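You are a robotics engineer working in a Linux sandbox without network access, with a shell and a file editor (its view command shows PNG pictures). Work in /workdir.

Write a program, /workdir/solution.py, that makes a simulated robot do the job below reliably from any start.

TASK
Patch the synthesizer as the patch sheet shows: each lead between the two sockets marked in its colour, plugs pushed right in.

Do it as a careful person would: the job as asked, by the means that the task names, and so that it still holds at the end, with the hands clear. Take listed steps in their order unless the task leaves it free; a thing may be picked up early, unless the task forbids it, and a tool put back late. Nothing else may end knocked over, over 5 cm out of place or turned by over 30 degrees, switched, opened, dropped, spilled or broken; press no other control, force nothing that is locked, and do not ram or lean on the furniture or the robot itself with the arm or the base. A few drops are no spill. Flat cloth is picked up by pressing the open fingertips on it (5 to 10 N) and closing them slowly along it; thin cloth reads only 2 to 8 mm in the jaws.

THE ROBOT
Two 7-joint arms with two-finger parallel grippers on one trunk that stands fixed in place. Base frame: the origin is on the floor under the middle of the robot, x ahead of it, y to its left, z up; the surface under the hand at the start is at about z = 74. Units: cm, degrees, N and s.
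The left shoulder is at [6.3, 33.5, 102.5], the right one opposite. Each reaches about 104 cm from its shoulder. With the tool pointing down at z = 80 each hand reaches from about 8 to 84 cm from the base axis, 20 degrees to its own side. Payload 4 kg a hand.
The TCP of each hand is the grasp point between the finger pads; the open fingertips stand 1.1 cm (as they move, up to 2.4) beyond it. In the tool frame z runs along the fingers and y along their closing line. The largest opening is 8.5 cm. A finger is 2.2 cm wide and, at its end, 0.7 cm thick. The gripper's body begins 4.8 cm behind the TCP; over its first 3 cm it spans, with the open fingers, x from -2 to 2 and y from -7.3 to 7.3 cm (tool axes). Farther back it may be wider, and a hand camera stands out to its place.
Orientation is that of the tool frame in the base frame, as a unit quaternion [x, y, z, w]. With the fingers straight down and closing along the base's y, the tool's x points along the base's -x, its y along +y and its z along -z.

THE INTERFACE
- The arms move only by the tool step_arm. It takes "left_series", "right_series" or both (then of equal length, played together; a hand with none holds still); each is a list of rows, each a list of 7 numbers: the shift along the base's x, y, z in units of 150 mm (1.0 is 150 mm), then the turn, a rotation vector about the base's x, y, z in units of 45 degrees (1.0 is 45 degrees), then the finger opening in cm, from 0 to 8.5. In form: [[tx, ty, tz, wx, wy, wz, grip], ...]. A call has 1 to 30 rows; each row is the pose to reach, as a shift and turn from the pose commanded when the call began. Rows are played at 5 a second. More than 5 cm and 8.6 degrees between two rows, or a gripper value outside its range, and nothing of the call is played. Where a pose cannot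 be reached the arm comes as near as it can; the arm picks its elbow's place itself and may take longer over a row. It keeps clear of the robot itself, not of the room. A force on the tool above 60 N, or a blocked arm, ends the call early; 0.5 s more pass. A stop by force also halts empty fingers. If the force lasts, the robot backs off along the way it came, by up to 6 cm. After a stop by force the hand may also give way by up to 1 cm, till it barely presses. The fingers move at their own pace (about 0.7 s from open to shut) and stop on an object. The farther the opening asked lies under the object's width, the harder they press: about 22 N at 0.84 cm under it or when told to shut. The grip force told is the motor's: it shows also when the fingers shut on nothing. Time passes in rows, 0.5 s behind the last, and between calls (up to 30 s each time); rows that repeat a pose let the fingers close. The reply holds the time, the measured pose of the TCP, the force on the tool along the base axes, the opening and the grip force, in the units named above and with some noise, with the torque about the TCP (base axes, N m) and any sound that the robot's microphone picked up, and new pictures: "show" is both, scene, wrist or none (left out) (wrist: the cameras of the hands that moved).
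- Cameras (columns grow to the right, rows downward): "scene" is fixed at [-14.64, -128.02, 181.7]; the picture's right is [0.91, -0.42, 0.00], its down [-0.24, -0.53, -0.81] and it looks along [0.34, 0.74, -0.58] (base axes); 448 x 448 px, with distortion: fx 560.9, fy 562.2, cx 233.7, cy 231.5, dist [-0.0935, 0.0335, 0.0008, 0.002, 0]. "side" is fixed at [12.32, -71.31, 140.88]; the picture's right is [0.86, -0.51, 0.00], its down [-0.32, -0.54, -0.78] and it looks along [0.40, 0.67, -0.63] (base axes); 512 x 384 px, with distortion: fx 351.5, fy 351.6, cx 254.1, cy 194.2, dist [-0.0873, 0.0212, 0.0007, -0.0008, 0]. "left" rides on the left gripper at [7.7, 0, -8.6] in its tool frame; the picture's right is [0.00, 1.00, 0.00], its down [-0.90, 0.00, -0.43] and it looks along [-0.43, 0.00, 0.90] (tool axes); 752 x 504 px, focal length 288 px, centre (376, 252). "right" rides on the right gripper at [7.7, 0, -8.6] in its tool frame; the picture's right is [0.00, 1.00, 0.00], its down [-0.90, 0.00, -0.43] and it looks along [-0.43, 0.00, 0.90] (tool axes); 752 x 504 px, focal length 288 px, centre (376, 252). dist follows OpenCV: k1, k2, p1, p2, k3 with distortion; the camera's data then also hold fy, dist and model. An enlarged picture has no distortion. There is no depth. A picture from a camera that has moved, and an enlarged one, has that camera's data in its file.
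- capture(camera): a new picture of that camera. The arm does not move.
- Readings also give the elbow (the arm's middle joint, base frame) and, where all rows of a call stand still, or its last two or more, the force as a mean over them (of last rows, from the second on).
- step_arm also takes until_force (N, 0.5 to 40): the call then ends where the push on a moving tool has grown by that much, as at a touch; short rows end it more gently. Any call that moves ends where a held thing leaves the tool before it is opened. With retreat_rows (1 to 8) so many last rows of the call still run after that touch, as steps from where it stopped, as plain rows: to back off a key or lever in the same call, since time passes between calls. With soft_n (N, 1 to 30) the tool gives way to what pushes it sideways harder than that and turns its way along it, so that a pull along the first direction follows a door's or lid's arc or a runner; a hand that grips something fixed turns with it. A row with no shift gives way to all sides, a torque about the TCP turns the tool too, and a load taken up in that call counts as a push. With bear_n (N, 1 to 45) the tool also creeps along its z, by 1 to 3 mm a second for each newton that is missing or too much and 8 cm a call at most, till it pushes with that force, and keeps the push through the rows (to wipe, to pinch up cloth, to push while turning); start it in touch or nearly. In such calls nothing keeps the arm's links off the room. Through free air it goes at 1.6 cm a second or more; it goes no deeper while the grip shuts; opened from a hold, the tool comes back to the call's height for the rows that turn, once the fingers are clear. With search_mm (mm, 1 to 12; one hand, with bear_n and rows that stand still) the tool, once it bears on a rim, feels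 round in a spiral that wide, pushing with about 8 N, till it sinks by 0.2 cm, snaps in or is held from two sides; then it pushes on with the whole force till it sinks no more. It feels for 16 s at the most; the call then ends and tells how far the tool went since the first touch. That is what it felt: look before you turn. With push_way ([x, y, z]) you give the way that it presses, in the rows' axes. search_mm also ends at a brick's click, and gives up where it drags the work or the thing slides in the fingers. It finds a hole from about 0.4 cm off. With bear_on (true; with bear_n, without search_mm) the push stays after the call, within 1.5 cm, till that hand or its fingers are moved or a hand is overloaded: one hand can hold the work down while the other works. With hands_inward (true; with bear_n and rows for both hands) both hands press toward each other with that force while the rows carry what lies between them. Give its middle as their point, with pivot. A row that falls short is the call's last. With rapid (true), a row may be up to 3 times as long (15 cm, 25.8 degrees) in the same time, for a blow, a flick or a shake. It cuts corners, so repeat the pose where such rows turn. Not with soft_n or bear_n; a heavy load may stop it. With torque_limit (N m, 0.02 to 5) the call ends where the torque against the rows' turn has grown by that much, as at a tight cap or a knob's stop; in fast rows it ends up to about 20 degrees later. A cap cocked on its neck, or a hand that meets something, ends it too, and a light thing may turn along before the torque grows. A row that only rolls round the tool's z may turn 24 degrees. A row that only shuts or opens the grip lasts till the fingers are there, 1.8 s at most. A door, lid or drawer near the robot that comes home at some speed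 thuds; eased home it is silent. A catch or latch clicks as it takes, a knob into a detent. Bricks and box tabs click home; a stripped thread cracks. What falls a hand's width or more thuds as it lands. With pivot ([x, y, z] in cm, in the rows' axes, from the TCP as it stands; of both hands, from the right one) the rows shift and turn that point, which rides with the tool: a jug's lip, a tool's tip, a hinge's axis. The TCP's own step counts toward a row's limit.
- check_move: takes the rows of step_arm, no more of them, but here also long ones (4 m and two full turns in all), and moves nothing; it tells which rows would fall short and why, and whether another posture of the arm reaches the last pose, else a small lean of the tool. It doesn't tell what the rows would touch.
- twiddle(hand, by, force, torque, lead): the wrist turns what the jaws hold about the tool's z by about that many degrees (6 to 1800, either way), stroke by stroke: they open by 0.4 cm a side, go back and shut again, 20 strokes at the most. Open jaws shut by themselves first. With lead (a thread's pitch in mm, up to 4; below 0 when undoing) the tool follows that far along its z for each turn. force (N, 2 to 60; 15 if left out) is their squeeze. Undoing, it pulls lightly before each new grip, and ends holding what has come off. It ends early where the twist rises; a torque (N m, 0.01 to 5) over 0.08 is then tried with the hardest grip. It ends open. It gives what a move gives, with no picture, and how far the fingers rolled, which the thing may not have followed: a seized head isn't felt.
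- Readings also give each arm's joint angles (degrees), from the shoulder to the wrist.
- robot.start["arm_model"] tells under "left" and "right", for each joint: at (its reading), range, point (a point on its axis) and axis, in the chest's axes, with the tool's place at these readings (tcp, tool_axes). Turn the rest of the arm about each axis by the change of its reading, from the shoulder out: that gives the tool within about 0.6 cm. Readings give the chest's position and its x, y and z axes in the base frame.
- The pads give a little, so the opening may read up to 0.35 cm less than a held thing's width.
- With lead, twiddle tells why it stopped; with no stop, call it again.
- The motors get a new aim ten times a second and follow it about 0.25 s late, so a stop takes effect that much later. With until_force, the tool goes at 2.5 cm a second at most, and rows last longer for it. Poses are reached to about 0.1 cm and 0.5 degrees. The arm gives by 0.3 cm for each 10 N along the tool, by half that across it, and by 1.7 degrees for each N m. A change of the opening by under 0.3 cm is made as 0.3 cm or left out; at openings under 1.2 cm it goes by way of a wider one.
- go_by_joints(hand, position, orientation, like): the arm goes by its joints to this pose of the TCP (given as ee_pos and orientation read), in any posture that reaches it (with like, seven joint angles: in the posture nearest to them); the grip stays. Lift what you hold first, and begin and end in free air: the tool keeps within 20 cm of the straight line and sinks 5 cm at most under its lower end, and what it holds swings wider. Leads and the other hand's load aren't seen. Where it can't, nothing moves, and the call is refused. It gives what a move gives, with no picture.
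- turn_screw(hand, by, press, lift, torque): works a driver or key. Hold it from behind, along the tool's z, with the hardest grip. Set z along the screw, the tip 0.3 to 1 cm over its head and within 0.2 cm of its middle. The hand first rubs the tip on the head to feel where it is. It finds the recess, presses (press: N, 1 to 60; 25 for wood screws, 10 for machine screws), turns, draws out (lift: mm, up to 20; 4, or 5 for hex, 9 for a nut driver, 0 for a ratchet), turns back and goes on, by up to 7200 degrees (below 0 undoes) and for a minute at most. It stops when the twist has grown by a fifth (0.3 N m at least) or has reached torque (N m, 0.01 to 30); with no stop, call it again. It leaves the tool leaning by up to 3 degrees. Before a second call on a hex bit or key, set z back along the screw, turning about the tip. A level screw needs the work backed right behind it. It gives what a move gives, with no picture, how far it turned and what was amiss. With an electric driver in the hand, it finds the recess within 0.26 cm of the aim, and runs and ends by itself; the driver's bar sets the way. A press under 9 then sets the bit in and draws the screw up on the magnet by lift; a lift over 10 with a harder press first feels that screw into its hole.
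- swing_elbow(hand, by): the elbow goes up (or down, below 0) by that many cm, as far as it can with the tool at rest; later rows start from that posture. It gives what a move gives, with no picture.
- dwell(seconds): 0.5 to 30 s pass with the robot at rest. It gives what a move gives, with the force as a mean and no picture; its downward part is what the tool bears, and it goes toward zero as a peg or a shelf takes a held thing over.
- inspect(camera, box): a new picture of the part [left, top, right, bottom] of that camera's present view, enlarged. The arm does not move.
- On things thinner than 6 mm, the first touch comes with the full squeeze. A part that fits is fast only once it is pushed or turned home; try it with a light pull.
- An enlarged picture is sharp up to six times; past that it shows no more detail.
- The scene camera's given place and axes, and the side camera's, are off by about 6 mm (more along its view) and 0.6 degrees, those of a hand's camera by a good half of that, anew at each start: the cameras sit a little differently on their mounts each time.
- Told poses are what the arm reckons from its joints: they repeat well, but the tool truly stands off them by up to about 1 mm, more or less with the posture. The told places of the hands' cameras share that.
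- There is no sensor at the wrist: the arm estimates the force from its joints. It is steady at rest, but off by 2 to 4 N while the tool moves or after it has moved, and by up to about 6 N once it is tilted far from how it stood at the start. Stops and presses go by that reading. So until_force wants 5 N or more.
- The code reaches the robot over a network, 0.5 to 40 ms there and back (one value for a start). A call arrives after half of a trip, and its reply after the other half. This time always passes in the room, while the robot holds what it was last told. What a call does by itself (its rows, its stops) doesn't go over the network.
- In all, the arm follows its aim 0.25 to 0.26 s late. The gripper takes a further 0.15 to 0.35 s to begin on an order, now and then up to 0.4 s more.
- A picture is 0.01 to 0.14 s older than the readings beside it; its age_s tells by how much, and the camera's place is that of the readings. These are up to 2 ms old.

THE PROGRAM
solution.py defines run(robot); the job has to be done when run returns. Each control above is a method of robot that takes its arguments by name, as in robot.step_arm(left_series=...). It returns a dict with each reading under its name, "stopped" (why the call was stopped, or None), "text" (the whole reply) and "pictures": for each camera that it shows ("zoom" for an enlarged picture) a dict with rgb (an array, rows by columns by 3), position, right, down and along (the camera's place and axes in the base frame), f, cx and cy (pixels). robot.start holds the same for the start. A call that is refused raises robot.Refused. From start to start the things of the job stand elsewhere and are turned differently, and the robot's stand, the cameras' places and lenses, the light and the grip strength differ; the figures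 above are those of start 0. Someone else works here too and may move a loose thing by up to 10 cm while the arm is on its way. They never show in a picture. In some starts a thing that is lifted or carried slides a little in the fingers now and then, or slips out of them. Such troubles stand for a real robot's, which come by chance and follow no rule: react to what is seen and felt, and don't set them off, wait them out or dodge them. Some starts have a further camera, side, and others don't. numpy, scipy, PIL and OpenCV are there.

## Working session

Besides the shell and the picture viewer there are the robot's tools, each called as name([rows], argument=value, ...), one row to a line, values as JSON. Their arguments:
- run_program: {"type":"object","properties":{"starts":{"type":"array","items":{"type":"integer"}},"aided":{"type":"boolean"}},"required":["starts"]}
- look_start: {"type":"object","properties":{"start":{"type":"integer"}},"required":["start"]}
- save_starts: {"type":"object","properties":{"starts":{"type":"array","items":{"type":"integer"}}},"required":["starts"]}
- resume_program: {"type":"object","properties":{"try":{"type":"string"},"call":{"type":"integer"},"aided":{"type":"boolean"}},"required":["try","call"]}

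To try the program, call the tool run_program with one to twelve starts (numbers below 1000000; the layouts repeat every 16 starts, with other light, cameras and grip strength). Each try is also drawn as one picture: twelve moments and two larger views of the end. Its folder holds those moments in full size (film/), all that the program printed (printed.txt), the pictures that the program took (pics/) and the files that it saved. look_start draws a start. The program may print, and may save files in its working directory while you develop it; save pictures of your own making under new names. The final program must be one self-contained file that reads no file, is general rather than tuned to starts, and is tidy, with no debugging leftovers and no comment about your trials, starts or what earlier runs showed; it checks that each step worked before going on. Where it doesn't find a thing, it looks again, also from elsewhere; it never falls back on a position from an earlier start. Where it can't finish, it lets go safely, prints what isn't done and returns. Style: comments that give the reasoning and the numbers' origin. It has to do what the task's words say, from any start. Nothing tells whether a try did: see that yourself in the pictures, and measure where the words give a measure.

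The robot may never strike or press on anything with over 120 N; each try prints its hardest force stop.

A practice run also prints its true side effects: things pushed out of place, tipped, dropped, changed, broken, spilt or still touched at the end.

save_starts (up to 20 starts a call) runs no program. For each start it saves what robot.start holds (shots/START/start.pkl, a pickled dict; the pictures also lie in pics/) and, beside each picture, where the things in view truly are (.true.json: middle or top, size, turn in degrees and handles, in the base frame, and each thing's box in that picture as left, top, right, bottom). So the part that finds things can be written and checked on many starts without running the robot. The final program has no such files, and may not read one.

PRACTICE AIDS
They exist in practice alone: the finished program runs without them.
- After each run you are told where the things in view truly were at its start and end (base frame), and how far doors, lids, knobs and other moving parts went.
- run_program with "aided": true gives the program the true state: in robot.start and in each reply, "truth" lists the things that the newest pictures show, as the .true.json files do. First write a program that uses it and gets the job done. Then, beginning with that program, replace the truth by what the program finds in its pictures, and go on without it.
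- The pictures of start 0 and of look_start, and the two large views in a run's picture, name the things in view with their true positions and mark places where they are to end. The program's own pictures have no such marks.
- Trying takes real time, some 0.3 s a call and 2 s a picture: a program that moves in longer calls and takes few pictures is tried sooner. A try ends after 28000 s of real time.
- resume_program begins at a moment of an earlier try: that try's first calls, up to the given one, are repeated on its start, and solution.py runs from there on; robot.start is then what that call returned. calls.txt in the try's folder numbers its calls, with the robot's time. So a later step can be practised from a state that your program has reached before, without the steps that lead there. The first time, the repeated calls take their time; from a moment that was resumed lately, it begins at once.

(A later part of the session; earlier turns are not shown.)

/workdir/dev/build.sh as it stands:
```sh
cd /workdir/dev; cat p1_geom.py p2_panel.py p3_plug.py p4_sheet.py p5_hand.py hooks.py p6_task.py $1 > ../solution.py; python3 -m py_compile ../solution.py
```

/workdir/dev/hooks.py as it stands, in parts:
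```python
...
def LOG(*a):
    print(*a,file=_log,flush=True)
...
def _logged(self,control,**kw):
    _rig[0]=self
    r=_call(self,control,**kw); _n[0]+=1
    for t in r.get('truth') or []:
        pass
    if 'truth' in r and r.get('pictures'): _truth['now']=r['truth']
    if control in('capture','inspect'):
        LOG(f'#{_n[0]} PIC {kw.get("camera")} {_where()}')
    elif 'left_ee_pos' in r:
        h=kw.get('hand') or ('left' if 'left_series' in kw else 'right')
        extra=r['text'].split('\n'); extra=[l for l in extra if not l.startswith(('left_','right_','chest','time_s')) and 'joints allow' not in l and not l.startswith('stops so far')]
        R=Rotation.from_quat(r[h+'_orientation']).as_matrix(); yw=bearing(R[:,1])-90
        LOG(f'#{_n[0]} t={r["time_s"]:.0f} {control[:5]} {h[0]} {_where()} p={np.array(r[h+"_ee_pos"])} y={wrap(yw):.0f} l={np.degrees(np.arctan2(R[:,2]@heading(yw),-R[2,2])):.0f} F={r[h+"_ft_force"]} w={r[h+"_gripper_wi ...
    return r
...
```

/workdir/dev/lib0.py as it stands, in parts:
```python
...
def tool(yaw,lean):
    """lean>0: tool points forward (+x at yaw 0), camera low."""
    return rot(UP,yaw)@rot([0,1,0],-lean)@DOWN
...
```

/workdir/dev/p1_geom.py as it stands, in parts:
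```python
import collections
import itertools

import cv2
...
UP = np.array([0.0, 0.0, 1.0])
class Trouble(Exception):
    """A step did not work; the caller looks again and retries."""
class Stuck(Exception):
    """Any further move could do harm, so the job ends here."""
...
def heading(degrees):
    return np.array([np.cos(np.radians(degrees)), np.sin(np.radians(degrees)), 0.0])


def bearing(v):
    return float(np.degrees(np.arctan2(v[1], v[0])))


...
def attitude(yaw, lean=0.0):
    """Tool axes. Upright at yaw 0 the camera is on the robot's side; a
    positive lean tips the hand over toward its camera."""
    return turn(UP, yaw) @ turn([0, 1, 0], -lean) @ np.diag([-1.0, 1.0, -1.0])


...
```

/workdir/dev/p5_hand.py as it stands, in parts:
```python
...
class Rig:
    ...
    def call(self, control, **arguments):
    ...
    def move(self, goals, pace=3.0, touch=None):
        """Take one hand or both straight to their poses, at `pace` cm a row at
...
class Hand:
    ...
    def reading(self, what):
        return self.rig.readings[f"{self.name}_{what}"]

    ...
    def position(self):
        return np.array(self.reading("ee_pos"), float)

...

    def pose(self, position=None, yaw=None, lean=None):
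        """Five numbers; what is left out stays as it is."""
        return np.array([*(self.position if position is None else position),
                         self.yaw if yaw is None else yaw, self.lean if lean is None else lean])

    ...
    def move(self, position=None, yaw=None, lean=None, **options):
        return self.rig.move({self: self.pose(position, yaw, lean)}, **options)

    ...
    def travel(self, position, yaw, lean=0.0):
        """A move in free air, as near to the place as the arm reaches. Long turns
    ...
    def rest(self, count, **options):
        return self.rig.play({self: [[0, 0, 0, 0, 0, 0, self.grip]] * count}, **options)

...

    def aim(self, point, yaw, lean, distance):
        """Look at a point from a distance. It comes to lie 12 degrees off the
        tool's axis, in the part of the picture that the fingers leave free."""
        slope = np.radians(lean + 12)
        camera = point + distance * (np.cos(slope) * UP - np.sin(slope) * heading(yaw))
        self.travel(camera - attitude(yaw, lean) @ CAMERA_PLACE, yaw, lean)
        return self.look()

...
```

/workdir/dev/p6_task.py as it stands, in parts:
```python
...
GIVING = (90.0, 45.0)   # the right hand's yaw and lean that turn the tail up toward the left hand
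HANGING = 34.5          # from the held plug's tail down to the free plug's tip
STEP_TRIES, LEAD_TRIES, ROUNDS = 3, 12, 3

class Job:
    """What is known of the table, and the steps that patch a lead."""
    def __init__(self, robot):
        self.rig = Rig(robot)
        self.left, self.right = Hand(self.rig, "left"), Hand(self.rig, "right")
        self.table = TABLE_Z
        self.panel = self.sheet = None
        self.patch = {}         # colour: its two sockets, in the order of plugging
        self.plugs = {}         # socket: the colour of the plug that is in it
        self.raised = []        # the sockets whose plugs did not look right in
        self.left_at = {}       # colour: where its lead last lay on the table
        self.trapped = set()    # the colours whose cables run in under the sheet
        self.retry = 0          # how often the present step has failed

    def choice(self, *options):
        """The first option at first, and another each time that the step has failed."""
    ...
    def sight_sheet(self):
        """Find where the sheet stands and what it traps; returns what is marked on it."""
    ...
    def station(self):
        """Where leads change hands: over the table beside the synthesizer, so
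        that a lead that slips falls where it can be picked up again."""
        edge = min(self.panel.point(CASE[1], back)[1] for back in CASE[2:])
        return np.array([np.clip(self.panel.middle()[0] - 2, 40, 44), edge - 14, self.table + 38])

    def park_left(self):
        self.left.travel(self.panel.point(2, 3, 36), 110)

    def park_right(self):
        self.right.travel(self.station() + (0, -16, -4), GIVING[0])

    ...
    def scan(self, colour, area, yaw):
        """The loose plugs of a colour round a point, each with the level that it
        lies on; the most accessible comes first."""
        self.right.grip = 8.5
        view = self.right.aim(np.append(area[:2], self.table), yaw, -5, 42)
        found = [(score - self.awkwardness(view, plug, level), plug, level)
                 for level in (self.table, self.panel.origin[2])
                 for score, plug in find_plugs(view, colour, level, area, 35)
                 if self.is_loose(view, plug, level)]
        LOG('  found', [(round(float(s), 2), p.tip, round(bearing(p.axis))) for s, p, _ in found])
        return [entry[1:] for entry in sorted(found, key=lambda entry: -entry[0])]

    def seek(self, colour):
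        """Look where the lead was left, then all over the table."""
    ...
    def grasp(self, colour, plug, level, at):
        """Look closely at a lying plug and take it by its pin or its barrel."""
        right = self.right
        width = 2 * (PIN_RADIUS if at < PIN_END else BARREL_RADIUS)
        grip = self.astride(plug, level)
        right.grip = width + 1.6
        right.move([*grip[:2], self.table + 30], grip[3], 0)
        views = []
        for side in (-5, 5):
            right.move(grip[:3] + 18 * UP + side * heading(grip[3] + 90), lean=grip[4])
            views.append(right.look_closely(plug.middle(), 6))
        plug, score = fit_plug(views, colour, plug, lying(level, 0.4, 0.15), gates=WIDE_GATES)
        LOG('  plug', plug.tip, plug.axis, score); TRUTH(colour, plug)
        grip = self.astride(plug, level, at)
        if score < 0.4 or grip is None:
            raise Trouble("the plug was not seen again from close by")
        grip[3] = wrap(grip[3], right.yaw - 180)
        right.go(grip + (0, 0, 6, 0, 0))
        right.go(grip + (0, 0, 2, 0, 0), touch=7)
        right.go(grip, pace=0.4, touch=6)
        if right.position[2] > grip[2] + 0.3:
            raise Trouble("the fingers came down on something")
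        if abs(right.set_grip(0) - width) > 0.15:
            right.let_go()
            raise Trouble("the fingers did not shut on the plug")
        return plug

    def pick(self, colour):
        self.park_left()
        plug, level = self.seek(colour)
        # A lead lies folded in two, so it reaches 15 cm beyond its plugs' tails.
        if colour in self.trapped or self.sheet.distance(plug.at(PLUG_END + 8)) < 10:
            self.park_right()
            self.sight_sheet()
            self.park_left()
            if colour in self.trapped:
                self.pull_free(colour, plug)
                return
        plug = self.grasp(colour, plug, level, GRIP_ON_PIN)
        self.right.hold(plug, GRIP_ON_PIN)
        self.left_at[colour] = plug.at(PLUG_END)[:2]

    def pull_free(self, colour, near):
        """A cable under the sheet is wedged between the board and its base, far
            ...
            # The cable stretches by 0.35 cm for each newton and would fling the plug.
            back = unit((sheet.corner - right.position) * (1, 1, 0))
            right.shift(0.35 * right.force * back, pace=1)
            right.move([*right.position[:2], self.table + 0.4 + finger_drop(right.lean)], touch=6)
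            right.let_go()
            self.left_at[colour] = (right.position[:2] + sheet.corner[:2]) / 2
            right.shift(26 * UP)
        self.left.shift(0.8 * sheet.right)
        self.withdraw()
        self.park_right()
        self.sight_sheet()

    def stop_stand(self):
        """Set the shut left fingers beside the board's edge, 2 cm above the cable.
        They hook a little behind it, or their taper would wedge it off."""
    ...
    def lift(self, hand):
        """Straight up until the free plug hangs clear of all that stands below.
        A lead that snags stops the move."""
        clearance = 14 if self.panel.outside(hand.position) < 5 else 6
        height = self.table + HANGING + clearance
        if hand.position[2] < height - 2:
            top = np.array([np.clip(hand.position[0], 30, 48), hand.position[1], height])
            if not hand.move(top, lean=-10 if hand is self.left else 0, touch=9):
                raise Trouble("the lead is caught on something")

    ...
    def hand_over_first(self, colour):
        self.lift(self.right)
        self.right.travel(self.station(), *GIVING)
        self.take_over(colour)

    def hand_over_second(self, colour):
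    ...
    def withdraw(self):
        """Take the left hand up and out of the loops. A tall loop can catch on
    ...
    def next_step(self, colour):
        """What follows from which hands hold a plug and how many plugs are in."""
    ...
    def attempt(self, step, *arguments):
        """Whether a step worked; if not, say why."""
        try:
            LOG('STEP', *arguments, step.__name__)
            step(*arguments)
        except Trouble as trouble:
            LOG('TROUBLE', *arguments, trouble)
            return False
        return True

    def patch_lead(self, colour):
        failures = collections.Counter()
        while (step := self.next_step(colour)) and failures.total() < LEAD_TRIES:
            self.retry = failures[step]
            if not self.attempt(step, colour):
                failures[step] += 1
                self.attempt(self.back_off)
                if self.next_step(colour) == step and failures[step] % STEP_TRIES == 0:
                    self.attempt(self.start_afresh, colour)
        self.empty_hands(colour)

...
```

resume_program(try="020_start36", call=216)

```text
start 36: the program ran to its end; ended at 545 s after 8 calls; force stops 0; side effects: red lead a is still touched; picture: runs/039_start36/film.png
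truly, at the start (base frame, cm): red patch lead middle [49.3, -28.0, 74.3]; red plug middle [38.4, -31.0, 74.7], turned -85.0 degrees; red plug middle [38.0, -27.1, 74.7], turned 96.0 degrees; yellow patch lead middle [48.7, -9.9, 74.3]; yellow plug middle [37.6, -12.0, 74.7], turned -90.0 degrees; yellow plug middle [37.6, -8.0, 74.7], turned 90.0 degrees; green patch lead middle [48.7, -0.1, 74.3]; green plug middle [37.5, -1.2, 74.7], turned -95.0 degrees; green plug middle [37.8, 2.8, 74.7], turned 86.0 degrees; blue patch lead middle [53.7, -36.4, 74.3]; blue plug middle [42.6, -38.4, 74.7], turned -90.0 degrees; blue plug middle [42.6, -34.4, 74.7], turned 90.0 degrees; purple patch lead middle [48.5, -16.7, 74.3]; purple plug middle [37.4, -18.9, 74.7], turned -88.0 degrees; purple plug middle [37.3, -15.0, 74.7], turned 92.0 degrees; synthesizer amp knob middle [44.1, 11.0, 80.0], turned to 135.0 degrees (shut 0.0, open 270.0)
truly, at the end (base frame, cm): red patch lead middle [41.5, -15.2, 96.6]; red plug middle [40.0, -21.8, 110.3], turned 2.0 degrees; red plug middle [40.3, -14.3, 77.7], turned -85.0 degrees; yellow patch lead middle [38.2, 31.8, 83.0]; yellow plug middle [41.1, 34.6, 79.9], turned 180.0 degrees; yellow plug middle [44.2, 27.9, 79.9], turned -29.0 degrees; green patch lead middle [44.5, 26.6, 88.2]; green plug middle [42.4, 22.9, 79.9], turned -30.0 degrees; green plug middle [39.3, 29.7, 79.9], turned 180.0 degrees; blue patch lead middle [53.7, -36.4, 74.3]; blue plug middle [42.6, -38.4, 74.7], turned -90.0 degrees; blue plug middle [42.6, -34.4, 74.7], turned 90.0 degrees; purple patch lead middle [48.5, -16.7, 74.3]; purple plug middle [37.4, -19.0, 74.7], turned -89.0 degrees; purple plug middle [37.3, -15.0, 74.7], turned 92.0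 degrees; synthesizer clock knob middle [53.1, 35.9, 80.0], turned to 135.0 degrees (shut 0.0, open 270.0)
truly, parts that move: synthesizer amp knob turns from 0 (shut) to 270 (open) degrees: 135 at the start, 135 to 135 on the way, 135 at the end; synthesizer clock knob turns from 0 (shut) to 270 (open) degrees: 135 at the start, 135 to 135 on the way, 135 at the end
```

```bash
cd /workdir/dev; cat $(ls -d ../runs/* | tail -1)/log.txt | cut -c1-260
```

```text
[140.3, -10.9, 131.7, 101.9, -39.7, 68.9, -83.5] [ 44.96  36.77 115.19]
#1 t=531 go_by r tryit p=[ 41.99  -8.26 112.  ] y=90 l=45 F=[-0.1, 1.5, 1.1] w=0.6 g=30.5 q=122 -29 91 102 -13 56 -109 head pan, tilt: [-8.4, 58.2]
ok [90, -10, 80, 101.9, -39.7, 68.9, -83.5]
no [40, 10, 40, 101.9, -39.7, 68.9, -83.5] go_by_joints was refused: it found no way there; nothing moved
#2 t=537 go_by r tryit p=[ 41.94  -8.24 111.99] y=91 l=45 F=[0.4, 2.6, 1.2] w=0.6 g=30.4 q=8 9 5 100 -48 74 -78 head pan, tilt: [-8.4, 58.2]
ok [9, 10, 8, 100, -40, 70, -85]
#3 t=540 step_ r glide p=[ 40.02 -24.01 112.01] y=90 l=0 F=[-0.8, 4.3, -1.0] w=0.6 g=30.3 q=18 5 3 88 -0 87 -104 head pan, tilt: [-8.4, 58.2]
#4 t=540 go_by r tryit p=[ 40.06 -24.01 112.06] y=90 l=0 F=[-0.3, 4.7, -0.3] w=0.6 g=30.6 q=18 5 3 88 -0 87 -104 head pan, tilt: [-8.4, 58.2]
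ok [14.3, 4.9, 0, 87.7, -0.2, 87.1, -104.3]
#5 t=541 go_by r tryit p=[ 40.06 -24.   112.06] y=90 l=0 F=[-0.3, 4.7, -0.3] w=0.6 g=30.7 q=18 5 3 88 -0 87 -104 head pan, tilt: [-8.4, 58.2]
ok [15.950000000000001, 4.9, 1.65, 87.7, -0.2, 87.1, -104.3]
#6 t=542 go_by r tryit p=[ 40.09 -24.01 112.06] y=90 l=0 F=[-0.2, 4.7, -0.3] w=0.6 g=30.6 q=18 5 3 88 -0 87 -104 head pan, tilt: [-8.4, 58.2]
ok [14.3, 4.9, 0, 87.7, -0.2, 87.1, -104.3]
#7 t=545 step_ r rest p=[ 40.09 -24.01 112.06] y=90 l=0 F=[-0.2, 4.7, -0.4] w=0.6 g=29.5 q=18 5 3 88 -0 87 -104 head pan, tilt: [-8.4, 58.2]
```

```bash
cd /workdir/dev; python3 - <<'EOF'
s=open('p5_hand.py').read()
s=s.replace('''    def pose(self, position=None, yaw=None, lean=None):
        """Five numbers;''','''    def eased(self, yaw, position):
        """`yaw`, kept 45 degrees off the wrist's stop. Near that stop the arm
        helps out with its shoulder, which only works well while the hand is low."""
        stop = bearing(np.asarray(position) - self.shoulder)
        return float(np.clip(yaw, stop + 45, stop + 315))

    def pose(self, position=None, yaw=None, lean=None):
        """Five numbers;''')
s=s.replace('''    def aim(self, point, yaw, lean, distance):''','''    def unwind(self):
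        """While the upper arm stands upright, joints 1 and 3 can wind up against
        each other until one meets its stop. Turning both back hardly moves the
        tool. If the whole turn is refused, a part of it may open the way."""
        for share in (1, 0.4, 1):
            first, second, third, *others = self.reading("joint angles")
            if abs(third) > 60 and abs(second) < 35:
                with contextlib.suppress(Trouble):
                    self.rig.call("go_by_joints", hand=self.name, position=self.reading("ee_pos"),
                                  orientation=self.reading("orientation"),
                                  like=[first - share * third, second, (1 - share) * third, *others])

    def aim(self, point, yaw, lean, distance):''')
open('p5_hand.py','w').write(s)
s=open('p1_geom.py').read()
s=s.replace("import collections\n","import collections\nimport contextlib\n")
open('p1_geom.py','w').write(s)
s=open('p6_task.py').read()
s=s.replace('''        right.move([*grip[:2], self.table + 30], grip[3], 0)
        views = []
        for side in (-5, 5):
            right.move(grip[:3] + 18 * UP + side * heading(grip[3] + 90), lean=grip[4])
''','''        right.move([*grip[:2], self.table + 30], right.eased(grip[3], grip[:3]), 0)
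        views = []
        for side in (-5, 5):
            right.move(grip[:3] + 18 * UP + side * heading(right.yaw + 90), lean=grip[4])
''')
s=s.replace('''            if not hand.move(top, lean=-10 if hand is self.left else 0, touch=9):''','''            if not hand.move(top, hand.eased(hand.yaw, top), -10 if hand is self.left else 0, touch=9):''')
s=s.replace('''        self.lift(self.right)
        self.right.travel(self.station(), *GIVING)
''','''        self.lift(self.right)
        self.right.unwind()
        self.right.travel(self.station(), *GIVING)
''')
s=s.replace('''        view = self.right.aim(np.append(area[:2], self.table), yaw, -5, 42)
''','''        view = self.right.aim(np.append(area[:2], self.table), yaw, -5, 42)
        self.right.unwind()
''')
open('p6_task.py','w').write(s)
EOF
head -40 p1_geom.py
cat > x4.py <<'EOF'


def run(robot):
    job=Job(robot); left=job.left; right=job.right; _rig[0]=job.rig
    right.grip=0 if right.opening<1 else 8.5
    right.move(yaw=right.eased(right.yaw,right.position))
    right.unwind()
    right.rest(3)
EOF
sh build.sh x4.py
```

```text
import collections
import contextlib
import itertools

import cv2
import numpy as np
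from scipy import ndimage
from scipy.optimize import least_squares
from scipy.spatial.transform import Rotation

# ---------------------------------------------------------------------------
# Sizes (cm), measured on rectified close-ups of the things themselves
# ---------------------------------------------------------------------------
TABLE_Z = 74.0              # from the task; only the first guess
PANEL_HEIGHT = 5.2          # the panel above the table
COLUMNS, COLUMN_PITCH, ROW_PITCH = 6, 5.3, 5.2
SOCKETS = [(c, r) for r in (0, 1) for c in range(COLUMNS)]   # row 0 is in front
RING_RADIUS = 0.94          # the dark ring printed round each socket
KNOB_ROW, KNOB_HEIGHT = 10.8, 1.8   # the knobs: behind the front row, above the panel
CASE = (-4.0, 30.5, -3.9, 15.9)     # left, right, front, back, from socket (0, 0)

# A plug, along its axis from the tip: steel pin, coloured barrel, tapered tail.
PIN_END, BARREL_END, PLUG_END = 3.0, 6.2, 7.4
PIN_RADIUS, BARREL_RADIUS, CABLE_RADIUS = 0.31, 0.7, 0.2
CABLE_LENGTH = 29.0

FINGERTIP = 2.4             # nearly shut fingertips beyond the TCP (from the task)
CAMERA_PLACE = np.array([7.7, 0.0, -8.6])   # in the tool frame (from the task)

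HAND_LENGTH = 31.0          # wrist joint to TCP (from the arm model)
# Shoulder to wrist: links of 42.1 and 31.4 give 24.3 to 73.5 between the elbow's stops.
WRIST_REACH = (26.0, 71.0)

UP = np.array([0.0, 0.0, 1.0])


class Trouble(Exception):
    """A step did not work; the caller looks again and retries."""
```

resume_program(try="020_start36", call=215)

```text
start 36: the program ran to its end; ended at 528 s after 6 calls; force stops 0; side effects: red lead a is still touched; picture: runs/040_start36/film.png
truly, at the start (base frame, cm): red patch lead middle [49.3, -28.0, 74.3]; red plug middle [38.4, -31.0, 74.7], turned -85.0 degrees; red plug middle [38.0, -27.1, 74.7], turned 96.0 degrees; yellow patch lead middle [48.7, -9.9, 74.3]; yellow plug middle [37.6, -12.0, 74.7], turned -90.0 degrees; yellow plug middle [37.6, -8.0, 74.7], turned 90.0 degrees; green patch lead middle [48.7, -0.1, 74.3]; green plug middle [37.5, -1.2, 74.7], turned -95.0 degrees; green plug middle [37.8, 2.8, 74.7], turned 86.0 degrees; blue patch lead middle [53.7, -36.4, 74.3]; blue plug middle [42.6, -38.4, 74.7], turned -90.0 degrees; blue plug middle [42.6, -34.4, 74.7], turned 90.0 degrees; purple patch lead middle [48.5, -16.7, 74.3]; purple plug middle [37.4, -18.9, 74.7], turned -88.0 degrees; purple plug middle [37.3, -15.0, 74.7], turned 92.0 degrees; synthesizer amp knob middle [44.1, 11.0, 80.0], turned to 135.0 degrees (shut 0.0, open 270.0)
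truly, at the end (base frame, cm): red patch lead middle [43.3, -24.5, 99.1]; red plug middle [37.7, -29.4, 112.9], turned -42.0 degrees; red plug middle [42.8, -23.4, 80.1], turned -124.0 degrees; yellow patch lead middle [38.2, 31.8, 83.0]; yellow plug middle [41.1, 34.6, 79.9], turned 180.0 degrees; yellow plug middle [44.2, 27.9, 79.9], turned -29.0 degrees; green patch lead middle [44.5, 26.6, 88.2]; green plug middle [42.4, 22.9, 79.9], turned -30.0 degrees; green plug middle [39.3, 29.7, 79.9], turned 180.0 degrees; blue patch lead middle [53.7, -36.4, 74.3]; blue plug middle [42.6, -38.4, 74.7], turned -90.0 degrees; blue plug middle [42.6, -34.4, 74.7], turned 90.0 degrees; purple patch lead middle [48.5, -16.7, 74.3]; purple plug middle [37.4, -18.9, 74.7], turned -88.0 degrees; purple plug middle [37.3, -15.0, 74.7], turned 92.0 degrees; synthesizer clock knob middle [53.1, 35.9, 80.0], turned to 135.0 degrees (shut 0.0, open 270.0)
truly, parts that move: synthesizer amp knob turns from 0 (shut) to 270 (open) degrees: 135 at the start, 135 to 135 on the way, 135 at the end; synthesizer filter knob turns from 0 (shut) to 270 (open) degrees: 135 at the start, 135 to 135 on the way, 135 at the end; synthesizer envelope knob turns from 0 (shut) to 270 (open) degrees: 135 at the start, 135 to 135 on the way, 135 at the end; synthesizer tone knob turns from 0 (shut) to 270 (open) degrees: 135 at the start, 135 to 135 on the way, 135 at the end; synthesizer clock knob turns from 0 (shut) to 270 (open) degrees: 135 at the start, 135 to 135 on the way, 135 at the end; synthesizer wobble knob turns from 0 (shut) to 270 (open) degrees: 135 at the start, 135 to 135 on the way, 135 at the end
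```

```bash
cd /workdir/dev; cat $(ls -d ../runs/* | tail -1)/log.txt | cut -c1-200
```

```text
#1 t=526 step_ r glide p=[ 36.36 -31.13 114.59] y=49 l=-0 F=[1.5, 2.7, -0.4] w=0.6 g=30.4 q=113 7 122 91 -6 92 -122 head pan, tilt: [-8.4, 58.2]
#2 t=527 swing r glide>mind_elbow p=[ 36.37 -31.14 114.59] y=49 l=-0 F=[1.4, 2.7, -0.3] w=0.6 g=30.2 q=113 7 122 91 -6 92 -122 right hand out of reach, approached as far as the arm can: row 1 | head p
#3 t=528 step_ r rest p=[ 36.36 -31.14 114.59] y=49 l=-0 F=[1.4, 2.7, -0.3] w=0.6 g=30.3 q=113 7 122 91 -6 92 -122 head pan, tilt: [-8.4, 58.2]
```

```bash
cd /workdir/dev; cat > x4.py <<'EOF'


def run(robot):
    job=Job(robot); left=job.left; right=job.right; _rig[0]=job.rig
    right.grip=0 if right.opening<1 else 8.5
    def tryit(like,pos,yaw):
        try:
            r=job.rig.call("go_by_joints",hand="right",position=pos,orientation=Rotation.from_matrix(attitude(yaw)).as_quat().tolist(),like=like)
            LOG('ok',like); return True
        except Trouble as t: LOG('no',like,t)
    right.travel(np.array([42,-25,114.]),150)
    LOG(right.reading('joint angles'))
    tryit([13,7,0,85,0,88,-43],[42,-25,114],150) or tryit([10,20,0,70,0,90,-40],[52,-25,110],150) 
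    right.rest(3)
EOF
sh build.sh x4.py
```

```text
(no output)
```

resume_program(try="020_start36", call=215)

```text
start 36: the program ran to its end; ended at 534 s after 6 calls; force stops 0; side effects: red lead a is still touched; picture: runs/041_start36/film.png
truly, at the start (base frame, cm): red patch lead middle [49.3, -28.0, 74.3]; red plug middle [38.4, -31.0, 74.7], turned -85.0 degrees; red plug middle [38.0, -27.1, 74.7], turned 96.0 degrees; yellow patch lead middle [48.7, -9.9, 74.3]; yellow plug middle [37.6, -12.0, 74.7], turned -90.0 degrees; yellow plug middle [37.6, -8.0, 74.7], turned 90.0 degrees; green patch lead middle [48.7, -0.1, 74.3]; green plug middle [37.5, -1.2, 74.7], turned -95.0 degrees; green plug middle [37.8, 2.8, 74.7], turned 86.0 degrees; blue patch lead middle [53.7, -36.4, 74.3]; blue plug middle [42.6, -38.4, 74.7], turned -90.0 degrees; blue plug middle [42.6, -34.4, 74.7], turned 90.0 degrees; purple patch lead middle [48.5, -16.7, 74.3]; purple plug middle [37.4, -18.9, 74.7], turned -88.0 degrees; purple plug middle [37.3, -15.0, 74.7], turned 92.0 degrees; synthesizer amp knob middle [44.1, 11.0, 80.0], turned to 135.0 degrees (shut 0.0, open 270.0)
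truly, at the end (base frame, cm): red patch lead middle [34.2, -19.3, 98.5]; red plug middle [40.0, -23.9, 112.3], turned 58.0 degrees; red plug middle [33.2, -20.1, 79.4], turned -24.0 degrees; yellow patch lead middle [38.2, 31.8, 83.0]; yellow plug middle [41.1, 34.6, 79.9], turned 180.0 degrees; yellow plug middle [44.2, 27.9, 79.9], turned -29.0 degrees; green patch lead middle [44.5, 26.6, 88.2]; green plug middle [42.4, 22.9, 79.9], turned -30.0 degrees; green plug middle [39.3, 29.7, 79.9], turned 180.0 degrees; blue patch lead middle [53.7, -36.4, 74.3]; blue plug middle [42.6, -38.4, 74.7], turned -90.0 degrees; blue plug middle [42.6, -34.4, 74.7], turned 90.0 degrees; purple patch lead middle [48.5, -16.7, 74.3]; purple plug middle [37.4, -18.9, 74.7], turned -88.0 degrees; purple plug middle [37.3, -15.0, 74.7], turned 92.0 degrees; synthesizer clock knob middle [53.1, 35.9, 80.0], turned to 135.0 degrees (shut 0.0, open 270.0)
truly, parts that move: synthesizer amp knob turns from 0 (shut) to 270 (open) degrees: 135 at the start, 135 to 135 on the way, 135 at the end; synthesizer clock knob turns from 0 (shut) to 270 (open) degrees: 135 at the start, 135 to 135 on the way, 135 at the end
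```

resume_program(try="020_start36", call=216)

```text
start 36: the program ran to its end; ended at 533 s after 4 calls; force stops 0; side effects: red lead a is still touched; picture: runs/042_start36/film.png
truly, at the start (base frame, cm): red patch lead middle [49.3, -28.0, 74.3]; red plug middle [38.4, -31.0, 74.7], turned -85.0 degrees; red plug middle [38.0, -27.1, 74.7], turned 96.0 degrees; yellow patch lead middle [48.7, -9.9, 74.3]; yellow plug middle [37.6, -12.0, 74.7], turned -90.0 degrees; yellow plug middle [37.6, -8.0, 74.7], turned 90.0 degrees; green patch lead middle [48.7, -0.1, 74.3]; green plug middle [37.5, -1.2, 74.7], turned -95.0 degrees; green plug middle [37.8, 2.8, 74.7], turned 86.0 degrees; blue patch lead middle [53.7, -36.4, 74.3]; blue plug middle [42.6, -38.4, 74.7], turned -90.0 degrees; blue plug middle [42.6, -34.4, 74.7], turned 90.0 degrees; purple patch lead middle [48.5, -16.7, 74.3]; purple plug middle [37.4, -18.9, 74.7], turned -88.0 degrees; purple plug middle [37.3, -15.0, 74.7], turned 92.0 degrees; synthesizer amp knob middle [44.1, 11.0, 80.0], turned to 135.0 degrees (shut 0.0, open 270.0)
truly, at the end (base frame, cm): red patch lead middle [35.1, -19.8, 98.1]; red plug middle [40.1, -24.0, 112.2], turned 35.0 degrees; red plug middle [34.4, -20.5, 79.0], turned -27.0 degrees; yellow patch lead middle [38.2, 31.8, 83.0]; yellow plug middle [41.1, 34.6, 79.9], turned 180.0 degrees; yellow plug middle [44.2, 27.9, 79.9], turned -29.0 degrees; green patch lead middle [44.5, 26.6, 88.2]; green plug middle [42.4, 22.9, 79.9], turned -30.0 degrees; green plug middle [39.3, 29.7, 79.9], turned 180.0 degrees; blue patch lead middle [53.7, -36.4, 74.3]; blue plug middle [42.6, -38.4, 74.7], turned -90.0 degrees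; blue plug middle [42.6, -34.4, 74.7], turned 90.0 degrees; purple patch lead middle [48.5, -16.7, 74.3]; purple plug middle [37.4, -18.9, 74.7], turned -88.0 degrees; purple plug middle [37.3, -15.0, 74.7], turned 92.0 degrees; synthesizer clock knob middle [53.1, 35.9, 80.0], turned to 135.0 degrees (shut 0.0, open 270.0)
truly, parts that move: synthesizer amp knob turns from 0 (shut) to 270 (open) degrees: 135 at the start, 135 to 135 on the way, 135 at the end; synthesizer clock knob turns from 0 (shut) to 270 (open) degrees: 135 at the start, 135 to 135 on the way, 135 at the end
```

```bash
cd /workdir/dev; for d in $(ls -d ../runs/* | tail -2); do cat $d/log.txt | cut -c1-200; done
```

```text
#1 t=527 step_ r travel>glide p=[ 39.35 -27.84 114.29] y=81 l=0 F=[1.5, 1.8, 0.0] w=0.6 g=30.5 q=118 -5 105 87 5 91 -111 head pan, tilt: [-8.4, 58.2]
#2 t=531 step_ r travel>glide p=[ 42.01 -25.09 114.01] y=150 l=-0 F=[0.4, 1.9, 0.1] w=0.6 g=30.3 q=131 -23 91 83 24 96 -67 head pan, tilt: [-8.4, 58.2]
#3 t=533 swing r travel>glide>mind_elbow p=[ 42.   -25.05 113.96] y=150 l=-0 F=[0.5, 3.2, 1.0] w=0.6 g=30.3 q=144 -10 124 83 9 91 -49 right hand out of reach, approached as far as the arm can: row 1 |
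[143.9, -10.0, 124.3, 82.9, 8.6, 91.3, -49.0]
no [13, 7, 0, 85, 0, 88, -43] go_by_joints was refused: it found no way there; nothing moved
no [10, 20, 0, 70, 0, 90, -40] go_by_joints was refused: it found no way there; nothing moved
#4 t=534 step_ r rest p=[ 41.97 -25.03 113.93] y=150 l=-0 F=[0.5, 3.2, 0.9] w=0.6 g=30.9 q=144 -10 124 83 9 91 -49 head pan, tilt: [-8.4, 58.2]
#1 t=532 step_ r travel>glide p=[ 42.05 -25.11 113.98] y=150 l=-0 F=[0.6, 2.5, 1.1] w=0.6 g=30.4 q=144 -10 125 83 9 91 -49 head pan, tilt: [-8.4, 58.2]
[144.2, -10.0, 124.6, 82.8, 8.7, 91.4, -49.2]
no [13, 7, 0, 85, 0, 88, -43] go_by_joints was refused: it found no way there; nothing moved
no [10, 20, 0, 70, 0, 90, -40] go_by_joints was refused: it found no way there; nothing moved
#2 t=533 step_ r rest p=[ 42.05 -25.11 113.98] y=150 l=-0 F=[0.6, 2.5, 1.2] w=0.6 g=30.2 q=144 -10 125 83 9 91 -49 head pan, tilt: [-8.4, 58.2]
```

```bash
cd /workdir/dev; python3 - <<'EOF'
s=open('p5_hand.py').read()
a=s.index("    def unwind(self):"); b=s.index("    def aim(self, point")
s=s[:a]+'''    def unwind(self):
        """While the upper arm stands upright, joints 1 and 3 can wind up against
        each other by half a turn, and then they soon meet their stops. They turn
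        back if the elbow goes round the upright on its outer side and is raised
        where joint 2 keeps its sign: near the shoulder for minus, far for plus."""
        if abs(self.reading("joint angles")[2]) > 80:
            self.travel(self.shoulder + (36, 0, 10), 180)
            self.rig.call("swing_elbow", hand=self.name, by=-3)
            self.move(self.shoulder + (22 if self.reading("joint angles")[1] < 0 else 50, 0, 10))
            self.rig.call("swing_elbow", hand=self.name, by=20)

'''+s[b:]
open('p5_hand.py','w').write(s)
s=open('p1_geom.py').read()
s=s.replace("import contextlib\n","")
open('p1_geom.py','w').write(s)
s=open('p6_task.py').read()
s=s.replace('''        self.lift(self.right)
        self.right.unwind()
''','''        self.lift(self.right)
''')
s=s.replace('''        view = self.right.aim(np.append(area[:2], self.table), yaw, -5, 42)
        self.right.unwind()
''','''        self.right.unwind()
        view = self.right.aim(np.append(area[:2], self.table), yaw, -5, 42)
''')
s=s.replace('''        right.grip = 8.5
        right.travel(self.station() + (-3, -14, -6), *GIVING)
''','''        right.grip = 8.5
        right.unwind()
        right.travel(self.station() + (-3, -14, -6), *GIVING)
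''')
open('p6_task.py','w').write(s)
EOF
cat > x4.py <<'EOF'


def run(robot):
    job=Job(robot); left=job.left; right=job.right; _rig[0]=job.rig
    right.grip=8.5; right.last_yaw=90 if right.lean>20 else 180
    right.unwind()
    right.travel(np.array([39,-22,106.]),90,45)
EOF
sh build.sh x4.py
```

```text
(no output)
```

resume_program(try="020_start36", call=227)

```text
start 36: the program ran to its end; ended at 565 s after 6 calls; force stops 0; side effects: red lead a is still touched; picture: runs/043_start36/film.png
truly, at the start (base frame, cm): red patch lead middle [49.3, -28.0, 74.3]; red plug middle [38.4, -31.0, 74.7], turned -85.0 degrees; red plug middle [38.0, -27.1, 74.7], turned 96.0 degrees; yellow patch lead middle [48.7, -9.9, 74.3]; yellow plug middle [37.6, -12.0, 74.7], turned -90.0 degrees; yellow plug middle [37.6, -8.0, 74.7], turned 90.0 degrees; green patch lead middle [48.7, -0.1, 74.3]; green plug middle [37.5, -1.2, 74.7], turned -95.0 degrees; green plug middle [37.8, 2.8, 74.7], turned 86.0 degrees; blue patch lead middle [53.7, -36.4, 74.3]; blue plug middle [42.6, -38.4, 74.7], turned -90.0 degrees; blue plug middle [42.6, -34.4, 74.7], turned 90.0 degrees; purple patch lead middle [48.5, -16.7, 74.3]; purple plug middle [37.4, -18.9, 74.7], turned -88.0 degrees; purple plug middle [37.3, -15.0, 74.7], turned 92.0 degrees; synthesizer amp knob middle [44.1, 11.0, 80.0], turned to 135.0 degrees (shut 0.0, open 270.0)
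truly, at the end (base frame, cm): red patch lead middle [43.1, 1.0, 102.7]; red plug middle [41.9, -5.5, 112.4], turned 81.0 degrees; red plug middle [41.9, 1.6, 83.8], turned -86.0 degrees; yellow patch lead middle [38.2, 31.8, 83.0]; yellow plug middle [41.1, 34.6, 79.9], turned 180.0 degrees; yellow plug middle [44.2, 27.9, 79.9], turned -29.0 degrees; green patch lead middle [44.5, 26.6, 88.2]; green plug middle [42.4, 22.9, 79.9], turned -30.0 degrees; green plug middle [39.3, 29.7, 79.9], turned 180.0 degrees; blue patch lead middle [53.7, -36.4, 74.3]; blue plug middle [42.6, -38.4, 74.7], turned -90.0 degrees; blue plug middle [42.6, -34.4, 74.7], turned 90.0 degrees; purple patch lead middle [48.5, -16.7, 74.3]; purple plug middle [37.4, -18.9, 74.7], turned -88.0 degrees; purple plug middle [37.3, -15.0, 74.7], turned 92.0 degrees; synthesizer amp knob middle [44.1, 11.0, 80.0], turned to 135.0 degrees (shut 0.0, open 270.0)
truly, parts that move: synthesizer amp knob turns from 0 (shut) to 270 (open) degrees: 135 at the start, 135 to 135 on the way, 135 at the end; synthesizer clock knob turns from 0 (shut) to 270 (open) degrees: 135 at the start, 135 to 135 on the way, 135 at the end
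```

resume_program(try="020_start33", call=306)

```text
start 33: the program ran to its end; ended at 737 s after 6 calls; force stops 0; side effects: none; picture: runs/044_start33/film.png
truly, at the start (base frame, cm): red patch lead middle [50.2, -30.3, 74.3]; red plug middle [38.8, -30.1, 74.7], turned -104.0 degrees; red plug middle [39.8, -26.2, 74.7], turned 77.0 degrees; yellow patch lead middle [43.7, -9.9, 74.3]; yellow plug middle [32.6, -12.0, 74.7], turned -90.0 degrees; yellow plug middle [32.6, -8.0, 74.7], turned 90.0 degrees; green patch lead middle [49.3, 4.4, 74.3]; green plug middle [39.2, -0.6, 74.7], turned -74.0 degrees; green plug middle [38.1, 3.3, 74.7], turned 106.0 degrees; blue patch lead middle [49.1, -36.9, 74.3]; blue plug middle [37.9, -38.0, 74.7], turned -92.0 degrees; blue plug middle [38.1, -34.0, 74.7], turned 88.0 degrees; purple patch lead middle [43.7, -16.8, 74.3]; purple plug middle [32.6, -18.8, 74.7], turned -90.0 degrees; purple plug middle [32.6, -14.8, 74.7], turned 90.0 degrees; synthesizer amp knob middle [46.8, 12.1, 80.0], turned to 135.0 degrees (shut 0.0, open 270.0)
truly, at the end (base frame, cm): red patch lead middle [34.9, 27.0, 85.5]; red plug middle [34.2, 37.7, 79.9], turned -172.0 degrees; red plug middle [40.9, 16.9, 79.9], turned -35.0 degrees; yellow patch lead middle [40.9, 32.6, 85.8]; yellow plug middle [40.1, 27.5, 79.9], turned -13.0 degrees; yellow plug middle [34.6, 32.4, 79.9], turned -166.0 degrees; green patch lead middle [33.3, 24.2, 82.9]; green plug middle [34.9, 27.1, 79.9], turned -170.0 degrees; green plug middle [40.5, 22.2, 79.9], turned -14.0 degrees; blue patch lead middle [49.1, -36.8, 74.3]; blue plug middle [37.9, -38.0, 74.7], turned -92.0 degrees; blue plug middle [38.1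, -34.0, 74.7], turned 88.0 degrees; purple patch lead middle [43.7, -16.8, 74.3]; purple plug middle [32.6, -18.8, 74.7], turned -90.0 degrees; purple plug middle [32.6, -14.8, 74.7], turned 90.0 degrees; synthesizer clock knob middle [44.9, 38.5, 80.0], turned to 135.0 degrees (shut 0.0, open 270.0)
truly, parts that move: synthesizer amp knob turns from 0 (shut) to 270 (open) degrees: 135 at the start, 135 to 135 on the way, 135 at the end; synthesizer filter knob turns from 0 (shut) to 270 (open) degrees: 135 at the start, 135 to 135 on the way, 135 at the end; synthesizer envelope knob turns from 0 (shut) to 270 (open) degrees: 135 at the start, 135 to 135 on the way, 135 at the end; synthesizer tone knob turns from 0 (shut) to 270 (open) degrees: 135 at the start, 135 to 135 on the way, 135 at the end; synthesizer clock knob turns from 0 (shut) to 270 (open) degrees: 135 at the start, 135 to 135 on the way, 135 at the end; synthesizer wobble knob turns from 0 (shut) to 270 (open) degrees: 135 at the start, 135 to 135 on the way, 135 at the end
```

```bash
cd /workdir/dev; for d in $(ls -d ../runs/* | tail -2); do cat $d/log.txt | cut -c1-200; done
```

```text
#1 t=552 step_ r travel>glide p=[ 42.31 -33.49 112.54] y=180 l=-0 F=[1.8, 3.1, 0.5] w=8.48 g=0.0 q=126 -10 120 86 8 88 -6 head pan, tilt: [-8.4, 58.2]
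#2 t=554 swing r unwind p=[ 42.34 -33.56 112.56] y=180 l=-0 F=[0.8, 3.8, 1.0] w=8.48 g=0.0 q=115 -23 90 86 23 93 -24 head pan, tilt: [-8.4, 58.2]
#3 t=556 step_ r unwind>glide p=[ 28.24 -33.51 112.47] y=180 l=-0 F=[2.2, 1.6, 1.0] w=8.48 g=0.0 q=78 -28 45 104 20 96 -35 head pan, tilt: [-8.4, 58.2]
#4 t=559 swing r unwind>glide>mind_elbow p=[ 28.25 -33.44 112.52] y=180 l=-0 F=[-0.4, 2.2, 0.8] w=8.48 g=0.0 q=12 -13 9 103 3 90 -3 right hand out of reach, approached as far as the arm can: row 1 | h
#5 t=560 swing r unwind p=[ 28.24 -33.44 112.52] y=180 l=-0 F=[-0.3, 2.1, 0.7] w=8.48 g=0.0 q=12 -13 9 103 3 90 -3 right hand out of reach, approached as far as the arm can: row 1 | head pan, tilt: [-
#6 t=565 step_ r travel>glide p=[ 39.01 -22.   105.96] y=90 l=45 F=[0.7, 3.7, 1.3] w=8.48 g=0.0 q=-2 10 20 111 -45 83 -52 head pan, tilt: [-8.4, 58.2]
#1 t=724 step_ r travel>glide p=[ 42.27 -33.49 112.55] y=-180 l=0 F=[-1.7, 1.3, -2.0] w=8.52 g=0.1 q=132 -8 128 86 7 89 -4 
#2 t=726 swing r unwind p=[ 42.31 -33.51 112.51] y=-180 l=0 F=[-1.3, 0.4, -2.5] w=8.52 g=0.0 q=116 -23 90 86 23 93 -24 
#3 t=728 step_ r unwind>glide p=[ 28.3  -33.51 112.45] y=-180 l=0 F=[-0.9, -0.8, -3.1] w=8.52 g=0.0 q=79 -28 46 104 19 96 -35 
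#4 t=731 swing r unwind>glide>mind_elbow p=[ 28.31 -33.48 112.49] y=-180 l=0 F=[1.5, 0.5, -2.7] w=8.52 g=0.1 q=18 -13 14 103 3 90 -4 right hand out of reach, approached as far as the arm can: row 1
#5 t=732 swing r unwind p=[ 28.3  -33.47 112.49] y=-180 l=0 F=[1.5, 0.8, -2.7] w=8.52 g=0.0 q=18 -13 14 103 3 90 -4 right hand out of reach, approached as far as the arm can: row 1
#6 t=737 step_ r travel>glide p=[ 39.02 -22.03 106.02] y=90 l=45 F=[-0.6, 0.6, -4.4] w=8.52 g=0.1 q=3 10 25 111 -45 84 -53 
```

```bash
cd /workdir/dev; python3 - <<'EOF'
s=open('p6_task.py').read()
s=s.replace('''            if colour in self.trapped:
                self.pull_free(colour, plug)
                return
''','''            if colour in self.trapped:
                self.pull_free(colour, plug)
                self.park_left()
                plug, level = self.seek(colour)
''')
s=s.replace('''        self.withdraw()
        self.park_right()
        self.sight_sheet()
''','''        self.withdraw()
        self.park_right()
        self.sight_sheet()
        if colour in self.trapped:
            raise Trouble("the cable still runs under the sheet")
''')
s=s.replace("STEP_TRIES, LEAD_TRIES, ROUNDS = 3, 12, 3","STEP_TRIES, LEAD_TRIES, JOB_TRIES, ROUNDS = 3, 12, 40, 3")
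s=s.replace('''        self.retry = 0          # how often the present step has failed
''','''        self.retry = 0          # how often the present step has failed
        self.failures = 0       # how often any step has failed
''')
s=s.replace('''            LOG('TROUBLE', *arguments, trouble)
''','''            LOG('TROUBLE', *arguments, trouble)
            self.failures += 1
''')
s=s.replace('''        while (step := self.next_step(colour)) and failures.total() < LEAD_TRIES:
''','''        while ((step := self.next_step(colour)) and failures.total() < LEAD_TRIES
               and self.failures < JOB_TRIES):
''')
s=s.replace('''            top = np.array([np.clip(hand.position[0], 30, 48), hand.position[1], height])''','''            top = np.array([np.clip(hand.position[0], 40, 48), hand.position[1], height])''')
open('p6_task.py','w').write(s)
s=open('hooks.py').read()
s=s.replace("    _rig[0]=self\n    r=_call","    _rig[0]=self\n    if self.readings['time_s']>2400 and not _truth.get('cap'):\n        _truth['cap']=1; raise Stuck('dev cap')\n    r=_call")
open('hooks.py','w').write(s)
EOF
sh build.sh
```

```text
(no output)
```

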